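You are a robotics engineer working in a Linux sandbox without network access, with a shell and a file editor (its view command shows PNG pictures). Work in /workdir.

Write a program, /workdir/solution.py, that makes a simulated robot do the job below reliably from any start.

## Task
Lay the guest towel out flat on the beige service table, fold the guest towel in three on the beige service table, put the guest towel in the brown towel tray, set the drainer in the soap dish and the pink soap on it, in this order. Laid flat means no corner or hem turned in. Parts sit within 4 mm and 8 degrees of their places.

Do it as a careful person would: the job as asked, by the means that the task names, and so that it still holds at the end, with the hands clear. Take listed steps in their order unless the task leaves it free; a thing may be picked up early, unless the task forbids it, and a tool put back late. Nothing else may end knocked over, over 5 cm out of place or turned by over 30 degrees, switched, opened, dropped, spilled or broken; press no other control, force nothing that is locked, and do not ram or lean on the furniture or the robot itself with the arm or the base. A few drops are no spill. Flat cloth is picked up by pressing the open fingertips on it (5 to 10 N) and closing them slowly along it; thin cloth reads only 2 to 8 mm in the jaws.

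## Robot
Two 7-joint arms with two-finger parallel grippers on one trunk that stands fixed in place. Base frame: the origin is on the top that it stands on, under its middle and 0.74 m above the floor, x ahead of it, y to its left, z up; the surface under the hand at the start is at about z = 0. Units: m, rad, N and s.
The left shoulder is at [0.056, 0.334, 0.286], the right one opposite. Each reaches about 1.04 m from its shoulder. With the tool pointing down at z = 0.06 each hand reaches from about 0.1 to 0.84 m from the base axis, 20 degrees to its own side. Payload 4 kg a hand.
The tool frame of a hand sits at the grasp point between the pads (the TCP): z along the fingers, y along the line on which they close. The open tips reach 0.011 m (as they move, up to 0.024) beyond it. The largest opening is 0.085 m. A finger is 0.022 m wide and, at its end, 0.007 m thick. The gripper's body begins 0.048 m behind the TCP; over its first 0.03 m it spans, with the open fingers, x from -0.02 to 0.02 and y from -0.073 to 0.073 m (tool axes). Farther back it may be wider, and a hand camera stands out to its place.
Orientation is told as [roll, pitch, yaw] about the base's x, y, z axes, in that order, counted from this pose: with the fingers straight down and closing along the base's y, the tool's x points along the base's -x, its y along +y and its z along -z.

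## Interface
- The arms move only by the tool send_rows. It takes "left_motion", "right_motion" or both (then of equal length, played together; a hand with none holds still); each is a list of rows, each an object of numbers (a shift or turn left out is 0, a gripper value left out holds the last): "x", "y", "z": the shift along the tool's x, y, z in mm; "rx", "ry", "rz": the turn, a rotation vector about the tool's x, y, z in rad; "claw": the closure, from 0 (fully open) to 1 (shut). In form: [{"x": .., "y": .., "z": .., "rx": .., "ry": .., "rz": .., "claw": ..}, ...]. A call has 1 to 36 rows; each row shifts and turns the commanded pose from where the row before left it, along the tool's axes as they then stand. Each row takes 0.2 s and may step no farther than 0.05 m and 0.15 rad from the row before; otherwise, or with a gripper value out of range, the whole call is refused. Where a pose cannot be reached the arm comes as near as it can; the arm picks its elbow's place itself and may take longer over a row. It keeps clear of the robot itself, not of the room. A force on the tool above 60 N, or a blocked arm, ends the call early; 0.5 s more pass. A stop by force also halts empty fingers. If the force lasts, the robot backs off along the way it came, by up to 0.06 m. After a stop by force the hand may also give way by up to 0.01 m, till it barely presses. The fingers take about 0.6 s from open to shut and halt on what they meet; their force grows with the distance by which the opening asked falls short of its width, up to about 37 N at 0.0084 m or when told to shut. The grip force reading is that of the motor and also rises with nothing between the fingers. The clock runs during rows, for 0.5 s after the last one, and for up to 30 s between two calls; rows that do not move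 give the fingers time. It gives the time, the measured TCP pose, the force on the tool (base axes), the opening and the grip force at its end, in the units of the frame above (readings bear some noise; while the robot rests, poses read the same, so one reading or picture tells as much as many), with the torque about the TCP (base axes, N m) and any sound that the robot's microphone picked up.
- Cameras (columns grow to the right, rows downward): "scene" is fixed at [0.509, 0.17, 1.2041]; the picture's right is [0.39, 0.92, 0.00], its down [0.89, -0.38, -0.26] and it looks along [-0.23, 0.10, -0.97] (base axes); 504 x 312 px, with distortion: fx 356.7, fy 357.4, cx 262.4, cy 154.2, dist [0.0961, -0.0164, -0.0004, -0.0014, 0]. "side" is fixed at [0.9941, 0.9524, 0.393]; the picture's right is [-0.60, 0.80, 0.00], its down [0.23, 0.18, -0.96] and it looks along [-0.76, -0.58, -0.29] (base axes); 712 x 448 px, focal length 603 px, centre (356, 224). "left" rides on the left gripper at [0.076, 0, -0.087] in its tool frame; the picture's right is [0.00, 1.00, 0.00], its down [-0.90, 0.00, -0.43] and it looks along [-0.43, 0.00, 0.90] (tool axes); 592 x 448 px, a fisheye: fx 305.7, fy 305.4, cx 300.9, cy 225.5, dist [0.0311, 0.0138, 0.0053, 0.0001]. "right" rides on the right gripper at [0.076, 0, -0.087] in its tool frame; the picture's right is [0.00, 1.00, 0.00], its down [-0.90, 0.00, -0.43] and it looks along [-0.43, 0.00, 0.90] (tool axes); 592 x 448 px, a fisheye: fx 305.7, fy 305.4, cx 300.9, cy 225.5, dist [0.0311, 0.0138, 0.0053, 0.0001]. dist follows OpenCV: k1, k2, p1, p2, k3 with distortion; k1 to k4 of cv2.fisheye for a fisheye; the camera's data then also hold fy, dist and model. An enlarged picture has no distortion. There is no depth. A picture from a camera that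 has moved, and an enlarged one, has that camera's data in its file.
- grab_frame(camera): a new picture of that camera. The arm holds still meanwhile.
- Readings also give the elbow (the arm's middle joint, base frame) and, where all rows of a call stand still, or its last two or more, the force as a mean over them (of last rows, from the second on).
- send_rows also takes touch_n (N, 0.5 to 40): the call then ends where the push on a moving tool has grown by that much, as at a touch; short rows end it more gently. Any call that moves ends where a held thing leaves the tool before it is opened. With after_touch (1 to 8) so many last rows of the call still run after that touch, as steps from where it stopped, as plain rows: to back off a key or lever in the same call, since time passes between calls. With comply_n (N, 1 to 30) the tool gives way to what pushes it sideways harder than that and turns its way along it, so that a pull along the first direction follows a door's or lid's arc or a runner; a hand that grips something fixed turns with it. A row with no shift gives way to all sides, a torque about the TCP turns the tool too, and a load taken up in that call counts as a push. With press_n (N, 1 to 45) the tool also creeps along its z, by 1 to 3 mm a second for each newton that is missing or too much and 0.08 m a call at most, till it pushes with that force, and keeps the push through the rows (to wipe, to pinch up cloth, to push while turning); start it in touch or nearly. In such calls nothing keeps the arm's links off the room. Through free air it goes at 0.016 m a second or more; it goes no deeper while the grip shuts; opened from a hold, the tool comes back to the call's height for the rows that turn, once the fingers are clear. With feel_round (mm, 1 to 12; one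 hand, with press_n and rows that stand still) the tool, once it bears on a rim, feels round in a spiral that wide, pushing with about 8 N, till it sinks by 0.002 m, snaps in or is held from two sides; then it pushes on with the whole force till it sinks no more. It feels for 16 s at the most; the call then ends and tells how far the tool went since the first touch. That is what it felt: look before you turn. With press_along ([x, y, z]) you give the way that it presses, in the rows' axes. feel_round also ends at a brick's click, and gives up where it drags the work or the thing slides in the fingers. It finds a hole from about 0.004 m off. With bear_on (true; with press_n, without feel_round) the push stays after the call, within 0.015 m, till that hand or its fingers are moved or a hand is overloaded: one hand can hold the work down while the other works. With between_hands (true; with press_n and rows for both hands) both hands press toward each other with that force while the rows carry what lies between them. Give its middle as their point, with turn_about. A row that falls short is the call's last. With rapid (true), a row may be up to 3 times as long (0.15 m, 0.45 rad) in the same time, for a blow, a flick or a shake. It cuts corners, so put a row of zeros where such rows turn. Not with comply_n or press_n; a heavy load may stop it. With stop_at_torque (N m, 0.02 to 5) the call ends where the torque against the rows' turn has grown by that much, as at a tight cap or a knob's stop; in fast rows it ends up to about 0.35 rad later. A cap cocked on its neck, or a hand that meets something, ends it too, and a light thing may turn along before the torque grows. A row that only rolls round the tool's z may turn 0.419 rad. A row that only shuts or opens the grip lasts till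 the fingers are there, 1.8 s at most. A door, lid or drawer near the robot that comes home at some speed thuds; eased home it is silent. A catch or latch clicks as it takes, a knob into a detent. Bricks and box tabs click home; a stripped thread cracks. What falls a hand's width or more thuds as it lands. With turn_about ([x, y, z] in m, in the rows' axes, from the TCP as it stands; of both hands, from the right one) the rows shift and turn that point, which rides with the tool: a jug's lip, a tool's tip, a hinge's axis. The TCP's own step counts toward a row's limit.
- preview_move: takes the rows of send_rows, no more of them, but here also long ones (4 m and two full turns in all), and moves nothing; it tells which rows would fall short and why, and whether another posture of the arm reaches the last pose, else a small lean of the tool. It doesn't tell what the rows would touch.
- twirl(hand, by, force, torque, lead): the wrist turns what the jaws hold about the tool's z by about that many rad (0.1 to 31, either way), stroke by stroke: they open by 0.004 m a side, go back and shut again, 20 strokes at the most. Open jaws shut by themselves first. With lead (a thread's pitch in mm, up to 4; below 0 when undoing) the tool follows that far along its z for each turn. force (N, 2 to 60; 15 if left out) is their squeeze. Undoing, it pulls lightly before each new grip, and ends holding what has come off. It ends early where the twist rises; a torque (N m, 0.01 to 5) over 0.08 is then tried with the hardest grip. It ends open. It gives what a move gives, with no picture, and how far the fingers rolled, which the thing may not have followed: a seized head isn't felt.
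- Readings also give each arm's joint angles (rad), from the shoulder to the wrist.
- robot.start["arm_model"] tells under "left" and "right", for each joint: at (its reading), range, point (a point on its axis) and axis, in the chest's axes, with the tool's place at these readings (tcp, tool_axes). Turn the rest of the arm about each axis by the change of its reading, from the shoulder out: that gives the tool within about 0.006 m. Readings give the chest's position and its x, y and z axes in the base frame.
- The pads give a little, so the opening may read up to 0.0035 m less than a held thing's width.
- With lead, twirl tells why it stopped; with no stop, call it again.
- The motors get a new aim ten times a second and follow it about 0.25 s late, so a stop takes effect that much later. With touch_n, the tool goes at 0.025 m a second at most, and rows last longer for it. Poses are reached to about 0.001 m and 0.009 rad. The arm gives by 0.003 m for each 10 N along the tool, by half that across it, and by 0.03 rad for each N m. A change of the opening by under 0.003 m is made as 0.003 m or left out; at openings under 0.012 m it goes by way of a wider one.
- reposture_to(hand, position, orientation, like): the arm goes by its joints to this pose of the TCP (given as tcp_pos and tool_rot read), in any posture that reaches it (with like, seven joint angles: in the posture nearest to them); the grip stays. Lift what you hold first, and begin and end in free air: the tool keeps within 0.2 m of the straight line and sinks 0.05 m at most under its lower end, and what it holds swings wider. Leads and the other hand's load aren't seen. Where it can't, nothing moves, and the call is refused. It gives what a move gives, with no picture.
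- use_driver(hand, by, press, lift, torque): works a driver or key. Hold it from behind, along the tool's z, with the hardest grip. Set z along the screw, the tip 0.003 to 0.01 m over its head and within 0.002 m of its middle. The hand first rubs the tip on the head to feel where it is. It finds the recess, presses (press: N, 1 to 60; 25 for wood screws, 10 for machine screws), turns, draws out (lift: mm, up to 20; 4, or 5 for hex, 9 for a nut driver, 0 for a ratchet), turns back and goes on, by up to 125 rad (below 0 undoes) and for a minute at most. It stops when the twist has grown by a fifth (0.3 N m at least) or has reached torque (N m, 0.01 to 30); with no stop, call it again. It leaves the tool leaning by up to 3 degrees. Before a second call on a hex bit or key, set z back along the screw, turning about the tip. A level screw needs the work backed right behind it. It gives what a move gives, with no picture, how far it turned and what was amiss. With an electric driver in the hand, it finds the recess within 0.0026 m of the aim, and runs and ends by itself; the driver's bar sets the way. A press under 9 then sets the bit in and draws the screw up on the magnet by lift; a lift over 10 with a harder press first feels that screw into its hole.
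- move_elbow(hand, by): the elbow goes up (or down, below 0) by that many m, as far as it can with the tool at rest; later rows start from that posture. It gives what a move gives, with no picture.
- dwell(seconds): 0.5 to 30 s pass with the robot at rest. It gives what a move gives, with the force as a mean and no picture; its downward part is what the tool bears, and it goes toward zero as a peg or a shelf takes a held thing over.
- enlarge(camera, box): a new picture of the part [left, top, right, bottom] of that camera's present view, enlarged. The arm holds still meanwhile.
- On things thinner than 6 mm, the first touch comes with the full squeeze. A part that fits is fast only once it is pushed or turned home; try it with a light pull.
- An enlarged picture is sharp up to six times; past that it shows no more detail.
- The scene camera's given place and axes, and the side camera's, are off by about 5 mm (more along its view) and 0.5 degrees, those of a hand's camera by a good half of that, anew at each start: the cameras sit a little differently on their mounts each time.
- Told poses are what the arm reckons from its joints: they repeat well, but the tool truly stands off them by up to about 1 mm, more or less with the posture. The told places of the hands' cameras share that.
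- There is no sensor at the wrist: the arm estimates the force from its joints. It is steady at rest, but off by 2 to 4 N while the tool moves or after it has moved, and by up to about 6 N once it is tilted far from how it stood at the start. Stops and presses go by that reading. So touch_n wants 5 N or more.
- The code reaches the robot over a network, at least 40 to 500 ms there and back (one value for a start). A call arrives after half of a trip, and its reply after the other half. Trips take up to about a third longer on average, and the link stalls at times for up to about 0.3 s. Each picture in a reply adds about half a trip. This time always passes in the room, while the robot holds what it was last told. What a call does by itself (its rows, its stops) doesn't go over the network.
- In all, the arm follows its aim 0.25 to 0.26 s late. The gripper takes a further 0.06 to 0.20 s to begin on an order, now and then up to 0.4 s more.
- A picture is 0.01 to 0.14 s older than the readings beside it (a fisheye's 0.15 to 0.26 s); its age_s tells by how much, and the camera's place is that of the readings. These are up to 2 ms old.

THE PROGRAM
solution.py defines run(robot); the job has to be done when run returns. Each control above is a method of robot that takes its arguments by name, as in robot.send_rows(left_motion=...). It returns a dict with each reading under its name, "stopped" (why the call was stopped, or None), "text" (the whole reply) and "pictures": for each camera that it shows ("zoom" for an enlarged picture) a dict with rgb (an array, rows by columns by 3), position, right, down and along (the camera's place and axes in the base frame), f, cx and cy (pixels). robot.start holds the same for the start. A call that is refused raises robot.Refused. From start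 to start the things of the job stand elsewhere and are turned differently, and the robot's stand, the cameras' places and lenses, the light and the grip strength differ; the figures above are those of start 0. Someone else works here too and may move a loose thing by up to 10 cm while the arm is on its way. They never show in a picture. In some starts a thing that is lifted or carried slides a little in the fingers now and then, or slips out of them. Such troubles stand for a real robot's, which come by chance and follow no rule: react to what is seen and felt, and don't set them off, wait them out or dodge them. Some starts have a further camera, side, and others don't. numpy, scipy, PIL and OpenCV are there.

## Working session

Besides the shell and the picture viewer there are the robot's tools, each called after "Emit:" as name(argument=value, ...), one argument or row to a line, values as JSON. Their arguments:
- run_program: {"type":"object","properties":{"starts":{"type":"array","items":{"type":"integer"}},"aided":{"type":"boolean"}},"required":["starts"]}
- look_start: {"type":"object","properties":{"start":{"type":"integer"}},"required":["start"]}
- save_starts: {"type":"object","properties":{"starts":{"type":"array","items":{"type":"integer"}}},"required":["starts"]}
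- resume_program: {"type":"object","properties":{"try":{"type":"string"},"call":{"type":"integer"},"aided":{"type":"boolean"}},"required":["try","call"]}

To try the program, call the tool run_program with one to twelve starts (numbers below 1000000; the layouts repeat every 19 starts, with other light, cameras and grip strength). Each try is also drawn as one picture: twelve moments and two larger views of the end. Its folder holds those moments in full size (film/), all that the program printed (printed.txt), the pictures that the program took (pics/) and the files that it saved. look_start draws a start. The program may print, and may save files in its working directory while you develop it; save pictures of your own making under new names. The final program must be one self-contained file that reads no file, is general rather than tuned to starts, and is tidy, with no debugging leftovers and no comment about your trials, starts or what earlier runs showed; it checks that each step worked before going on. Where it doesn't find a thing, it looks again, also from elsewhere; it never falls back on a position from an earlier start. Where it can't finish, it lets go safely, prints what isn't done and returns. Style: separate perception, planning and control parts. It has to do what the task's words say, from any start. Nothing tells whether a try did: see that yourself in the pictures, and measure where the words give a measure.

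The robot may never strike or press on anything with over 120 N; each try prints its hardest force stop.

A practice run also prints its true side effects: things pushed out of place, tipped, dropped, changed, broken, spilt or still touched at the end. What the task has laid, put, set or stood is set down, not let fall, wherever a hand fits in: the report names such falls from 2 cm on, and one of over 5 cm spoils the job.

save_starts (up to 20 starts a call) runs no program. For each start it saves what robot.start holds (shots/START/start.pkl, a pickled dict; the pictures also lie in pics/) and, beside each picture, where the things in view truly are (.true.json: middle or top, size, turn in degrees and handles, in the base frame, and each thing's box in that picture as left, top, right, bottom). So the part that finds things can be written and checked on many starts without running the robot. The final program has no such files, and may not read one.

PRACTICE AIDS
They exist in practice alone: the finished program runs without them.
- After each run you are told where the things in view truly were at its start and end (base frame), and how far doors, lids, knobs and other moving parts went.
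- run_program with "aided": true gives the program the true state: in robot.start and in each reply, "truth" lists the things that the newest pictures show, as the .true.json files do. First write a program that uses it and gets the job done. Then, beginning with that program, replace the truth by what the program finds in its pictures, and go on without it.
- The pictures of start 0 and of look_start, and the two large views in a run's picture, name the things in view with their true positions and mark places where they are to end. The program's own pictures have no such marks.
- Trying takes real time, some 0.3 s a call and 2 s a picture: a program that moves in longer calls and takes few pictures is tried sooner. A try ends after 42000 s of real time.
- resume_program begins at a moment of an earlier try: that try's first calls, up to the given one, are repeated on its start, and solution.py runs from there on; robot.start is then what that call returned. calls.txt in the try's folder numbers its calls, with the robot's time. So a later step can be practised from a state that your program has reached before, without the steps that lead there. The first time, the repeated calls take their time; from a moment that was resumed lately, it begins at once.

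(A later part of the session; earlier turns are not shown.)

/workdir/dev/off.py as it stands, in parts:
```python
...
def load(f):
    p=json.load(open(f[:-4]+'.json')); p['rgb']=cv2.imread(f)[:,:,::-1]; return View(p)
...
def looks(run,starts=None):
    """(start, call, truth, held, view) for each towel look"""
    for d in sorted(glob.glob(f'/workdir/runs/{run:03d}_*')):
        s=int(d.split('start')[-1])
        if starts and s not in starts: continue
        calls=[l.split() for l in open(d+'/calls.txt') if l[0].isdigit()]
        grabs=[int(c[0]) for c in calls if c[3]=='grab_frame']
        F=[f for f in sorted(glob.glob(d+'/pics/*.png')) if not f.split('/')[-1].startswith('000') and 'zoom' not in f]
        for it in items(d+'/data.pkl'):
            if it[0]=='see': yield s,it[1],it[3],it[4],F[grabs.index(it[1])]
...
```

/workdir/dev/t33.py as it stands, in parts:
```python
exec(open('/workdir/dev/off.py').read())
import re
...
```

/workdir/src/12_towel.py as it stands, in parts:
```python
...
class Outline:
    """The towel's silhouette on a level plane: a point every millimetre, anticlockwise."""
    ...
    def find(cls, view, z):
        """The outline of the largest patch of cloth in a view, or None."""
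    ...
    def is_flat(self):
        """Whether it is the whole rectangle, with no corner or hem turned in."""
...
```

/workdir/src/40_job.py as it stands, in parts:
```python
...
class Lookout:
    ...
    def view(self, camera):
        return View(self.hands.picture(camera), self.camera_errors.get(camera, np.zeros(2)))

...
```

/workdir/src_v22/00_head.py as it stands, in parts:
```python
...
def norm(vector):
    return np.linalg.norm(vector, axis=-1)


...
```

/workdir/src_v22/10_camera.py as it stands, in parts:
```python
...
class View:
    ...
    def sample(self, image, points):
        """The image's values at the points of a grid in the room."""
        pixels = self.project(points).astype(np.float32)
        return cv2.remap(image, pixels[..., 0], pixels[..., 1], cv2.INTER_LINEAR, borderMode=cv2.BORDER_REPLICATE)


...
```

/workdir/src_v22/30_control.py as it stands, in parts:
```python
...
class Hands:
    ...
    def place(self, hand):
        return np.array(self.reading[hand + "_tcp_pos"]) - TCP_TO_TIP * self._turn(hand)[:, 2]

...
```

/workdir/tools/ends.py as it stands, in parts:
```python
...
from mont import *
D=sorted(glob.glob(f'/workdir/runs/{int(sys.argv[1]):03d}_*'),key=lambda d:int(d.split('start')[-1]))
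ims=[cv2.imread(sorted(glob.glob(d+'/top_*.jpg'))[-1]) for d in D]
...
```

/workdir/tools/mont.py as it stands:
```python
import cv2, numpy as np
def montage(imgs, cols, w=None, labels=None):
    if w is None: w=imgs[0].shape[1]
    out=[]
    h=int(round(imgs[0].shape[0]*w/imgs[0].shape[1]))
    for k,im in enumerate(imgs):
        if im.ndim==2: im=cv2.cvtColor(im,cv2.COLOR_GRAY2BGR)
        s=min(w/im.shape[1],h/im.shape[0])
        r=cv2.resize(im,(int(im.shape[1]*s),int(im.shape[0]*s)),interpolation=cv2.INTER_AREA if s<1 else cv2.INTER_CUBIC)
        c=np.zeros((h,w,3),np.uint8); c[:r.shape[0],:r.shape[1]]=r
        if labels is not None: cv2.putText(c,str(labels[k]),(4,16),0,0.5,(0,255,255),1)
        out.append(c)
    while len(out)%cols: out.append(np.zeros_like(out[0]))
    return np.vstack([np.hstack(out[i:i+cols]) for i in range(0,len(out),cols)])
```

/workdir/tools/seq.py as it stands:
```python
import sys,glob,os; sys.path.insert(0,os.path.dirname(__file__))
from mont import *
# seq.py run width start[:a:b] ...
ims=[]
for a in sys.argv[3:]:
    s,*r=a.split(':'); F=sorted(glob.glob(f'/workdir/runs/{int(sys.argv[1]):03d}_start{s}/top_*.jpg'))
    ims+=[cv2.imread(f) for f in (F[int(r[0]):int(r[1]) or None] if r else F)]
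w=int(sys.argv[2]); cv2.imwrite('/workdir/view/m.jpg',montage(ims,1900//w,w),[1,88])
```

Emit:
run_program(
  starts=[1007,1008,1009,1010,1011,1012,1013,1014,1015,1016,1017,1018],
)

```text
start 1007: the program ran to its end; ended at 501 s after 231 calls; force stops 0; side effects: none; picture: runs/023_start1007/film.png
truly, at the start (base frame, m): guest towel middle [0.077, 0.527, 0.024], its own corners [[0.2, 0.541, 0.007], [0.141, 0.628, 0.007], [-0.047, 0.54, 0.024], [-0.012, 0.42, 0.048]], 27% lying open; beige service table top [0.18, 0.2, 0.0], turned 90.0 degrees; towel tray top [0.324, -0.174, 0.004], turned 96.0 degrees; soap drainer middle [0.43, 0.564, 0.014], turned 180.0 degrees; guest soap middle [0.43, 0.644, 0.015], turned 180.0 degrees; soap tray middle [0.43, 0.55, 0.006], turned 90.0 degrees; soap dish middle [0.43, 0.47, 0.012], turned 180.0 degrees; brown towel tray middle [0.324, -0.174, 0.011], turned 96.0 degrees; laundry tub middle [0.075, 0.529, 0.033], turned 115.0 degrees
truly, at the end (base frame, m): guest towel middle [0.33, -0.183, 0.015], its own corners [[0.453, -0.083, 0.032], [0.187, -0.14, 0.02], [0.204, -0.263, 0.014], [0.472, -0.2, 0.016]], 35% lying open; beige service table top [0.18, 0.2, 0.0], turned 90.0 degrees; towel tray top [0.324, -0.174, 0.004], turned 96.0 degrees; soap drainer middle [0.43, 0.47, 0.019], turned 180.0 degrees; guest soap middle [0.429, 0.469, 0.04], turned 180.0 degrees; soap dish middle [0.43, 0.47, 0.012], turned -180.0 degrees; soap tray middle [0.43, 0.55, 0.006], turned 90.0 degrees; brown towel tray middle [0.324, -0.174, 0.011], turned 96.0 degrees
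Trying again: the drainer did not come to stand in its place
The job is done.

start 1008: the program ran to its end; ended at 460 s after 224 calls; force stops 0; side effects: none; picture: runs/023_start1008/film.png
truly, at the start (base frame, m): guest towel middle [0.288, 0.183, 0.024], its own corners [[0.411, 0.2, 0.007], [0.35, 0.286, 0.007], [0.164, 0.192, 0.024], [0.203, 0.074, 0.048]], 27% lying open; beige service table top [0.33, -0.15, 0.0], turned 90.0 degrees; towel tray top [0.489, -0.467, 0.004], turned 72.0 degrees; soap drainer middle [0.58, 0.214, 0.014], turned 180.0 degrees; guest soap middle [0.58, 0.294, 0.015], turned 180.0 degrees; soap dish middle [0.58, 0.12, 0.012], turned 180.0 degrees; laundry tub middle [0.287, 0.185, 0.033], turned 117.0 degrees; soap tray middle [0.58, 0.2, 0.006], turned 90.0 degrees
truly, at the end (base frame, m): guest towel middle [0.498, -0.46, 0.014], its own corners [[0.339, -0.472, 0.012], [0.602, -0.556, 0.013], [0.65, -0.437, 0.023], [0.383, -0.367, 0.03]], 37% lying open; beige service table top [0.33, -0.15, 0.0], turned 90.0 degrees; towel tray top [0.489, -0.467, 0.004], turned 72.0 degrees; soap drainer middle [0.579, 0.119, 0.019], turned 180.0 degrees; guest soap middle [0.58, 0.12, 0.04], turned -180.0 degrees; brown towel tray middle [0.489, -0.467, 0.011], turned 72.0 degrees; laundry tub middle [0.295, 0.188, 0.033], turned 117.0 degrees; soap tray middle [0.58, 0.2, 0.006], turned 90.0 degrees
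Trying again: found no place to look from
The job is done.

start 1009: the program ran to its end; ended at 368 s after 182 calls; force stops 0; side effects: none; picture: runs/023_start1009/film.png
truly, at the start (base frame, m): guest towel middle [0.278, 0.201, 0.024], its own corners [[0.39, 0.149, 0.007], [0.385, 0.254, 0.007], [0.179, 0.276, 0.024], [0.147, 0.156, 0.048]], 26% lying open; beige service table top [0.33, -0.15, 0.0], turned 90.0 degrees; towel tray top [0.469, -0.415, 0.004], turned 92.0 degrees; soap drainer middle [0.58, 0.214, 0.014], turned 180.0 degrees; guest soap middle [0.58, 0.294, 0.015], turned 180.0 degrees; soap dish middle [0.58, 0.12, 0.012], turned 180.0 degrees; laundry tub middle [0.277, 0.203, 0.033], turned 84.0 degrees; soap tray middle [0.58, 0.2, 0.006], turned 90.0 degrees; brown towel tray middle [0.469, -0.415, 0.011], turned 92.0 degrees
truly, at the end (base frame, m): guest towel middle [0.451, -0.431, 0.013], its own corners [[0.304, -0.37, 0.008], [0.579, -0.366, 0.013], [0.592, -0.496, 0.037], [0.32, -0.496, 0.034]], 37% lying open; beige service table top [0.33, -0.15, 0.0], turned 90.0 degrees; towel tray top [0.469, -0.415, 0.004], turned 92.0 degrees; soap drainer middle [0.581, 0.119, 0.019], turned -180.0 degrees; guest soap middle [0.581, 0.118, 0.04], turned -180.0 degrees; brown towel tray middle [0.469, -0.415, 0.011], turned 92.0 degrees; laundry tub middle [0.277, 0.203, 0.033], turned 84.0 degrees; soap tray middle [0.58, 0.2, 0.006], turned 90.0 degrees
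The job is done.

start 1010: the program ran to its end; ended at 447 s after 200 calls; force stops 0; side effects: none; picture: runs/023_start1010/film.png
truly, at the start (base frame, m): guest towel middle [0.264, 0.175, 0.024], its own corners [[0.352, 0.087, 0.007], [0.383, 0.188, 0.007], [0.196, 0.279, 0.024], [0.125, 0.176, 0.048]], 27% lying open; beige service table top [0.33, -0.15, 0.0], turned 90.0 degrees; towel tray top [0.495, -0.434, 0.004], turned 105.0 degrees; soap drainer middle [0.58, 0.214, 0.014], turned 180.0 degrees; guest soap middle [0.58, 0.294, 0.015], turned 180.0 degrees; soap tray middle [0.58, 0.2, 0.006], turned 90.0 degrees; soap dish middle [0.58, 0.12, 0.012], turned 180.0 degrees; laundry tub middle [0.264, 0.177, 0.033], turned 64.0 degrees; brown towel tray middle [0.495, -0.434, 0.011], turned 105.0 degrees
truly, at the end (base frame, m): guest towel middle [0.488, -0.421, 0.013], its own corners [[0.379, -0.537, 0.015], [0.632, -0.43, 0.028], [0.593, -0.32, 0.016], [0.344, -0.433, 0.01]], 39% lying open; beige service table top [0.33, -0.15, 0.0], turned 90.0 degrees; towel tray top [0.495, -0.434, 0.004], turned 104.0 degrees; soap drainer middle [0.58, 0.12, 0.019], turned -180.0 degrees; guest soap middle [0.581, 0.119, 0.04], turned -180.0 degrees; brown towel tray middle [0.495, -0.434, 0.011], turned 104.0 degrees; laundry tub middle [0.262, 0.178, 0.033], turned 64.0 degrees; soap tray middle [0.58, 0.2, 0.006], turned 90.0 degrees
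Trying again: found no place to look from
The job is done.

start 1011: the program ran to its end; ended at 545 s after 242 calls; force stops 0; side effects: none; picture: runs/023_start1011/film.png
truly, at the start (base frame, m): guest towel middle [0.324, 0.195, 0.024], its own corners [[0.447, 0.19, 0.007], [0.403, 0.285, 0.007], [0.204, 0.227, 0.024], [0.22, 0.103, 0.048]], 27% lying open; beige service table top [0.33, -0.15, 0.0], turned 90.0 degrees; towel tray top [0.477, -0.377, 0.004], turned 107.0 degrees; soap drainer middle [0.58, 0.214, 0.014], turned 180.0 degrees; guest soap middle [0.58, 0.294, 0.015], turned 180.0 degrees; soap tray middle [0.58, 0.2, 0.006], turned 90.0 degrees; laundry tub middle [0.322, 0.197, 0.033], turned 106.0 degrees; soap dish middle [0.58, 0.12, 0.012], turned 180.0 degrees
truly, at the end (base frame, m): guest towel middle [0.473, -0.366, 0.016], its own corners [[0.332, -0.369, 0.007], [0.566, -0.294, 0.023], [0.617, -0.411, 0.007], [0.355, -0.469, 0.017]], 37% lying open; beige service table top [0.33, -0.15, 0.0], turned 90.0 degrees; towel tray top [0.477, -0.377, 0.004], turned 107.0 degrees; soap drainer middle [0.579, 0.12, 0.019], turned 180.0 degrees; guest soap middle [0.581, 0.12, 0.04], turned 180.0 degrees; brown towel tray middle [0.477, -0.377, 0.011], turned 107.0 degrees; laundry tub middle [0.324, 0.197, 0.033], turned 106.0 degrees; soap tray middle [0.58, 0.2, 0.006], turned 90.0 degrees
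The job is done.

start 1012: the program ran to its end; ended at 579 s after 248 calls; force stops 0; side effects: none; picture: runs/023_start1012/film.png
truly, at the start (base frame, m): guest towel middle [0.466, 0.4, 0.024], its own corners [[0.482, 0.277, 0.007], [0.568, 0.338, 0.007], [0.476, 0.524, 0.024], [0.357, 0.485, 0.048]], 26% lying open; beige service table top [0.269, 0.085, 0.0], turned 45.0 degrees; towel tray top [0.231, -0.206, 0.004], turned 44.0 degrees; soap drainer middle [0.703, 0.166, 0.014], turned 135.0 degrees; guest soap middle [0.759, 0.222, 0.015], turned 135.0 degrees; laundry tub middle [0.467, 0.401, 0.033], turned 26.0 degrees; brown towel tray middle [0.231, -0.206, 0.011], turned 44.0 degrees; soap dish middle [0.636, 0.099, 0.012], turned 135.0 degrees
truly, at the end (base frame, m): guest towel middle [0.224, -0.196, 0.014], its own corners [[0.267, -0.352, 0.027], [0.083, -0.151, 0.029], [0.162, -0.062, 0.012], [0.359, -0.254, 0.021]], 36% lying open; beige service table top [0.269, 0.085, 0.0], turned 45.0 degrees; towel tray top [0.231, -0.206, 0.004], turned 44.0 degrees; soap drainer middle [0.636, 0.1, 0.019], turned 135.0 degrees; guest soap middle [0.637, 0.099, 0.04], turned 136.0 degrees; laundry tub middle [0.467, 0.403, 0.033], turned 26.0 degrees; brown towel tray middle [0.231, -0.206, 0.011], turned 44.0 degrees
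Trying again: a pinch came up empty
The job is done.

start 1013: the program ran to its end; ended at 908 s after 399 calls; force stops 0; side effects: none; picture: runs/023_start1013/film.png
truly, at the start (base frame, m): guest towel middle [0.315, 0.206, 0.024], its own corners [[0.411, 0.128, 0.007], [0.432, 0.231, 0.007], [0.237, 0.303, 0.024], [0.177, 0.194, 0.048]], 27% lying open; beige service table top [0.33, -0.15, 0.0], turned 90.0 degrees; towel tray top [0.462, -0.442, 0.004], turned 111.0 degrees; soap drainer middle [0.58, 0.214, 0.014], turned 180.0 degrees; guest soap middle [0.58, 0.294, 0.015], turned 180.0 degrees; soap tray middle [0.58, 0.2, 0.006], turned 90.0 degrees; laundry tub middle [0.315, 0.209, 0.033], turned 70.0 degrees; soap dish middle [0.58, 0.12, 0.012], turned 180.0 degrees
truly, at the end (base frame, m): guest towel middle [0.453, -0.456, 0.013], its own corners [[0.623, -0.475, 0.018], [0.361, -0.561, 0.024], [0.303, -0.449, 0.014], [0.563, -0.37, 0.013]], 38% lying open; beige service table top [0.33, -0.15, 0.0], turned 90.0 degrees; towel tray top [0.462, -0.442, 0.004], turned 111.0 degrees; soap drainer middle [0.581, 0.119, 0.019], turned 180.0 degrees; guest soap middle [0.582, 0.119, 0.04], turned 180.0 degrees; brown towel tray middle [0.462, -0.442, 0.011], turned 111.0 degrees; laundry tub middle [0.303, 0.214, 0.033], turned 69.0 degrees; soap tray middle [0.58, 0.2, 0.006], turned 90.0 degrees
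The fold is untidy; laying the towel out again.
Trying again: the soap is not in sight
The job is done.

start 1014: the program ran to its end; ended at 560 s after 249 calls; force stops 0; side effects: none; picture: runs/023_start1014/film.png
truly, at the start (base frame, m): guest towel middle [0.306, 0.186, 0.024], its own corners [[0.411, 0.119, 0.007], [0.42, 0.224, 0.007], [0.218, 0.273, 0.024], [0.17, 0.158, 0.048]], 27% lying open; beige service table top [0.33, -0.15, 0.0], turned 90.0 degrees; towel tray top [0.466, -0.427, 0.004], turned 104.0 degrees; soap drainer middle [0.58, 0.214, 0.014], turned 180.0 degrees; guest soap middle [0.58, 0.294, 0.015], turned 180.0 degrees; soap dish middle [0.58, 0.12, 0.012], turned 180.0 degrees; soap tray middle [0.58, 0.2, 0.006], turned 90.0 degrees; laundry tub middle [0.306, 0.188, 0.033], turned 76.0 degrees; brown towel tray middle [0.466, -0.427, 0.011], turned 104.0 degrees
truly, at the end (base frame, m): guest towel middle [0.454, -0.427, 0.013], its own corners [[0.612, -0.464, 0.012], [0.345, -0.521, 0.029], [0.301, -0.406, 0.009], [0.571, -0.353, 0.018]], 37% lying open; beige service table top [0.33, -0.15, 0.0], turned 90.0 degrees; towel tray top [0.466, -0.427, 0.004], turned 104.0 degrees; soap drainer middle [0.581, 0.119, 0.019], turned 180.0 degrees; guest soap middle [0.58, 0.119, 0.04], turned 180.0 degrees; brown towel tray middle [0.466, -0.427, 0.011], turned 104.0 degrees; laundry tub middle [0.298, 0.191, 0.033], turned 76.0 degrees; soap tray middle [0.58, 0.2, 0.006], turned 90.0 degrees
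Trying again: found no way to make the second fold
Trying again: the load slipped out of the fingers
The job is done.

start 1015: the program ran to its end; ended at 1463 s after 626 calls; force stops 0; side effects: none; picture: runs/023_start1015/film.png
truly, at the start (base frame, m): guest towel middle [0.208, 0.14, 0.024], its own corners [[0.294, 0.052, 0.007], [0.327, 0.151, 0.007], [0.142, 0.246, 0.024], [0.069, 0.145, 0.048]], 27% lying open; beige service table top [0.28, -0.2, 0.0], turned 90.0 degrees; towel tray top [0.464, -0.421, 0.004], turned 87.0 degrees; soap drainer middle [0.53, 0.164, 0.014], turned 180.0 degrees; guest soap middle [0.53, 0.244, 0.015], turned 180.0 degrees; soap tray middle [0.53, 0.15, 0.006], turned 90.0 degrees; soap dish middle [0.53, 0.07, 0.012], turned 180.0 degrees; laundry tub middle [0.208, 0.143, 0.033], turned 63.0 degrees
truly, at the end (base frame, m): guest towel middle [0.447, -0.425, 0.013], its own corners [[0.591, -0.372, 0.013], [0.316, -0.359, 0.014], [0.315, -0.491, 0.037], [0.587, -0.493, 0.031]], 37% lying open; beige service table top [0.28, -0.2, 0.0], turned 90.0 degrees; towel tray top [0.461, -0.423, 0.004], turned 88.0 degrees; soap drainer middle [0.53, 0.07, 0.019], turned -180.0 degrees; guest soap middle [0.53, 0.07, 0.04], turned -179.0 degrees; brown towel tray middle [0.461, -0.423, 0.011], turned 88.0 degrees; soap tray middle [0.53, 0.15, 0.006], turned 90.0 degrees
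The fold is untidy; laying the towel out again.
Trying again: found no way to lay the towel down
Trying again: the load slipped out of the fingers
The job is done.

start 1016: the program ran to its end; ended at 410 s after 208 calls; force stops 0; side effects: none; picture: runs/023_start1016/film.png
truly, at the start (base frame, m): guest towel middle [0.445, 0.4, 0.024], its own corners [[0.449, 0.277, 0.007], [0.54, 0.328, 0.007], [0.467, 0.522, 0.024], [0.345, 0.497, 0.048]], 27% lying open; beige service table top [0.269, 0.085, 0.0], turned 45.0 degrees; towel tray top [0.193, -0.203, 0.004], turned 46.0 degrees; soap drainer middle [0.703, 0.166, 0.014], turned 135.0 degrees; guest soap middle [0.759, 0.222, 0.015], turned 135.0 degrees; laundry tub middle [0.447, 0.402, 0.033], turned 20.0 degrees; brown towel tray middle [0.193, -0.203, 0.011], turned 46.0 degrees; soap dish middle [0.636, 0.099, 0.012], turned 135.0 degrees
truly, at the end (base frame, m): guest towel middle [0.195, -0.198, 0.016], its own corners [[0.138, -0.094, 0.013], [0.321, -0.247, 0.016], [0.216, -0.344, 0.009], [0.045, -0.154, 0.011]], 38% lying open; beige service table top [0.269, 0.085, 0.0], turned 45.0 degrees; towel tray top [0.193, -0.203, 0.004], turned 46.0 degrees; soap drainer middle [0.636, 0.099, 0.019], turned 135.0 degrees; guest soap middle [0.637, 0.099, 0.04], turned 134.0 degrees; laundry tub middle [0.446, 0.406, 0.033], turned 20.0 degrees; brown towel tray middle [0.193, -0.203, 0.011], turned 46.0 degrees
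Trying again: the load slipped out of the fingers
Trying again: the soap is not where it was seen
The job is done.

start 1017: the program ran to its end; ended at 416 s after 186 calls; force stops 0; side effects: none; picture: runs/023_start1017/film.png
truly, at the start (base frame, m): guest towel middle [0.294, 0.189, 0.024], its own corners [[0.385, 0.105, 0.007], [0.413, 0.207, 0.007], [0.222, 0.291, 0.024], [0.156, 0.185, 0.048]], 26% lying open; beige service table top [0.33, -0.15, 0.0], turned 90.0 degrees; towel tray top [0.484, -0.399, 0.004], turned 92.0 degrees; soap drainer middle [0.58, 0.214, 0.014], turned 180.0 degrees; guest soap middle [0.58, 0.294, 0.015], turned 180.0 degrees; soap dish middle [0.58, 0.12, 0.012], turned 180.0 degrees; soap tray middle [0.58, 0.2, 0.006], turned 90.0 degrees; laundry tub middle [0.294, 0.191, 0.033], turned 66.0 degrees; brown towel tray middle [0.484, -0.399, 0.011], turned 92.0 degrees
truly, at the end (base frame, m): guest towel middle [0.478, -0.403, 0.013], its own corners [[0.331, -0.356, 0.011], [0.606, -0.337, 0.019], [0.613, -0.47, 0.026], [0.34, -0.477, 0.029]], 38% lying open; beige service table top [0.33, -0.15, 0.0], turned 90.0 degrees; towel tray top [0.484, -0.399, 0.004], turned 92.0 degrees; soap drainer middle [0.578, 0.12, 0.019], turned -180.0 degrees; guest soap middle [0.577, 0.119, 0.04], turned -180.0 degrees; brown towel tray middle [0.484, -0.399, 0.011], turned 92.0 degrees; laundry tub middle [0.292, 0.192, 0.033], turned 66.0 degrees; soap tray middle [0.58, 0.2, 0.006], turned 90.0 degrees
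Trying again: found no way to lay the towel down
The job is done.

start 1018: the program ran to its end; ended at 415 s after 214 calls; force stops 0; side effects: none; picture: runs/023_start1018/film.png
truly, at the start (base frame, m): guest towel middle [0.351, 0.188, 0.024], its own corners [[0.47, 0.155, 0.007], [0.448, 0.258, 0.007], [0.241, 0.246, 0.024], [0.23, 0.122, 0.048]], 26% lying open; beige service table top [0.33, -0.15, 0.0], turned 90.0 degrees; towel tray top [0.482, -0.439, 0.004], turned 78.0 degrees; soap drainer middle [0.58, 0.214, 0.014], turned 180.0 degrees; guest soap middle [0.58, 0.294, 0.015], turned 180.0 degrees; laundry tub middle [0.35, 0.19, 0.033], turned 93.0 degrees; soap tray middle [0.58, 0.2, 0.006], turned 90.0 degrees; soap dish middle [0.58, 0.12, 0.012], turned 180.0 degrees
truly, at the end (base frame, m): guest towel middle [0.495, -0.447, 0.013], its own corners [[0.35, -0.496, 0.014], [0.624, -0.516, 0.013], [0.639, -0.4, 0.029], [0.368, -0.362, 0.029]], 36% lying open; beige service table top [0.33, -0.15, 0.0], turned 90.0 degrees; towel tray top [0.482, -0.439, 0.004], turned 78.0 degrees; soap drainer middle [0.579, 0.118, 0.019], turned 180.0 degrees; guest soap middle [0.577, 0.118, 0.04], turned 180.0 degrees; brown towel tray middle [0.482, -0.439, 0.011], turned 78.0 degrees; laundry tub middle [0.354, 0.19, 0.033], turned 93.0 degrees; soap tray middle [0.58, 0.2, 0.006], turned 90.0 degrees
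Trying again: a pinch came up empty
The job is done.
```

```bash
cd /workdir; cat > tools/plain.py <<'E'
# top views of the towel looks of an unaided run -> runs/*/top_XX.jpg
exec(open('/workdir/dev/off.py').read())
def top_picture(view, centre, half=0.3, res=0.0015):
    n = int(2*half/res); X, Y = np.meshgrid(centre[0]+half-res*np.arange(n), centre[1]+half-res*np.arange(n), indexing='ij')
    return view.sample(view.rgb, np.stack([X, Y, 0*X+0.005], -1))[..., ::-1].astype(np.uint8).copy()
for d in sorted(glob.glob(f'/workdir/runs/{int(sys.argv[1]):03d}_*')):
    s=d.split('start')[-1]
    calls=[l.split() for l in open(d+'/calls.txt') if l[0].isdigit()]; grabs=[c for c in calls if c[3]=='grab_frame']
    F=[f for f in sorted(glob.glob(d+'/pics/*.png'),key=lambda f:int(f.split('/')[-1].split('_')[0])) if not f.split('/')[-1].startswith('000')]
    n=0; line=[]; last=None
    for c,f in zip(grabs,F):
        if 'scene' in f: continue
        v=load(f)
        if v.place[2]<0.28: continue
        o=Outline.find(v,0.005)
        if o is None or not o.seen.all(): continue
        if last is not None and int(c[0])-last[0]<=4 and norm(o.centre-last[1])<0.02: last=(int(c[0]),o.centre); continue
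        last=(int(c[0]),o.centre)
        im=top_picture(v,o.box.centre); flat=o.is_flat()
        cv2.putText(im,f"s{s} #{c[0]} {'FLAT' if flat else ''} {o.box.length:.3f}x{o.box.width:.3f}",(4,16),0,0.55,(0,0,0),2)
        cv2.imwrite(f'{d}/top_{n:02d}.jpg',im); line.append(f"{n}:{'F' if flat else ''}{o.area/0.1215:.2f}"); n+=1
    print(s,len(grabs),len(F),' '.join(line),flush=True)
E
python3 tools/plain.py 23
```

```text
1007 55 55 0:0.26 1:0.26 2:0.28 3:0.41 4:0.57 5:0.91 6:F0.98 7:0.69 8:0.37 9:0.36
1008 53 53 0:0.26 1:0.26 2:0.34 3:0.51 4:0.65 5:0.95 6:0.98 7:F0.99 8:0.70 9:0.36 10:0.38
1009 47 47 0:0.29 1:0.30 2:0.26 3:0.49 4:0.75 5:F0.97 6:0.70 7:0.37 8:0.38 9:0.01
1010 50 50 0:0.27 1:0.27 2:0.31 3:0.43 4:0.71 5:0.96 6:F0.98 7:0.68 8:0.37 9:0.38
1011 56 56 0:0.25 1:0.25 2:0.29 3:0.37 4:0.48 5:0.52 6:0.67 7:0.76 8:F0.97 9:0.68 10:0.36 11:0.39
1012 59 59 0:0.27 1:0.28 2:0.30 3:0.37 4:0.47 5:0.51 6:0.47 7:0.55 8:0.82 9:F0.97 10:0.67 11:0.37 12:0.39
1013 92 92 0:0.30 1:0.30 2:0.31 3:0.33 4:0.59 5:0.54 6:0.82 7:F0.98 8:0.70 9:0.36 10:0.36 11:0.30 12:0.33 13:0.42 14:0.46 15:0.80 16:0.94 17:F0.98 18:0.67 19:0.36 20:0.39
1014 58 58 0:0.29 1:0.28 2:0.29 3:0.45 4:0.40 5:0.58 6:0.52 7:F0.97 8:0.68 9:0.67 10:0.35 11:0.37
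1015 120 120 0:0.26 1:0.26 2:0.33 3:0.34 4:0.42 5:0.49 6:0.60 7:0.59 8:0.56 9:F0.99 10:0.70 11:0.43 12:0.34 13:0.46 14:0.64 15:0.54 16:0.53 17:0.25 18:0.30 19:0.43 20:F0.96 21:0.94 22:0.97 23:0.85 24:0.40 25:0.92 26:0.83 27:F0.97 28:0.70 29:0.35 30:0.37 31:0.07
1016 55 55 0:0.26 1:0.26 2:0.36 3:0.68 4:0.86 5:F1.01 6:0.72 7:0.36 8:0.37
1017 48 48 0:0.29 1:0.30 2:0.30 3:0.43 4:0.60 5:F0.97 6:0.70 7:0.37 8:0.39
1018 53 53 0:0.27 1:0.27 2:0.37 3:0.41 4:0.71 5:0.97 6:F0.97 7:0.69 8:0.36 9:0.36
```

```bash
cd /workdir; python3 tools/seq.py 23 470 1007:6:10 1008:7:11 1009:5:9 1010:6:10; cp view/m.jpg view/a.jpg; python3 tools/seq.py 23 470 1011:8:12 1012:9:13 1013:17:21 1014:7:9 1014:10:12; cp view/m.jpg view/b.jpg; python3 tools/seq.py 23 470 1015:27:31 1016:5:9 1017:5:9 1018:6:10; cp view/m.jpg view/c.jpg
```

```text
(no output)
```

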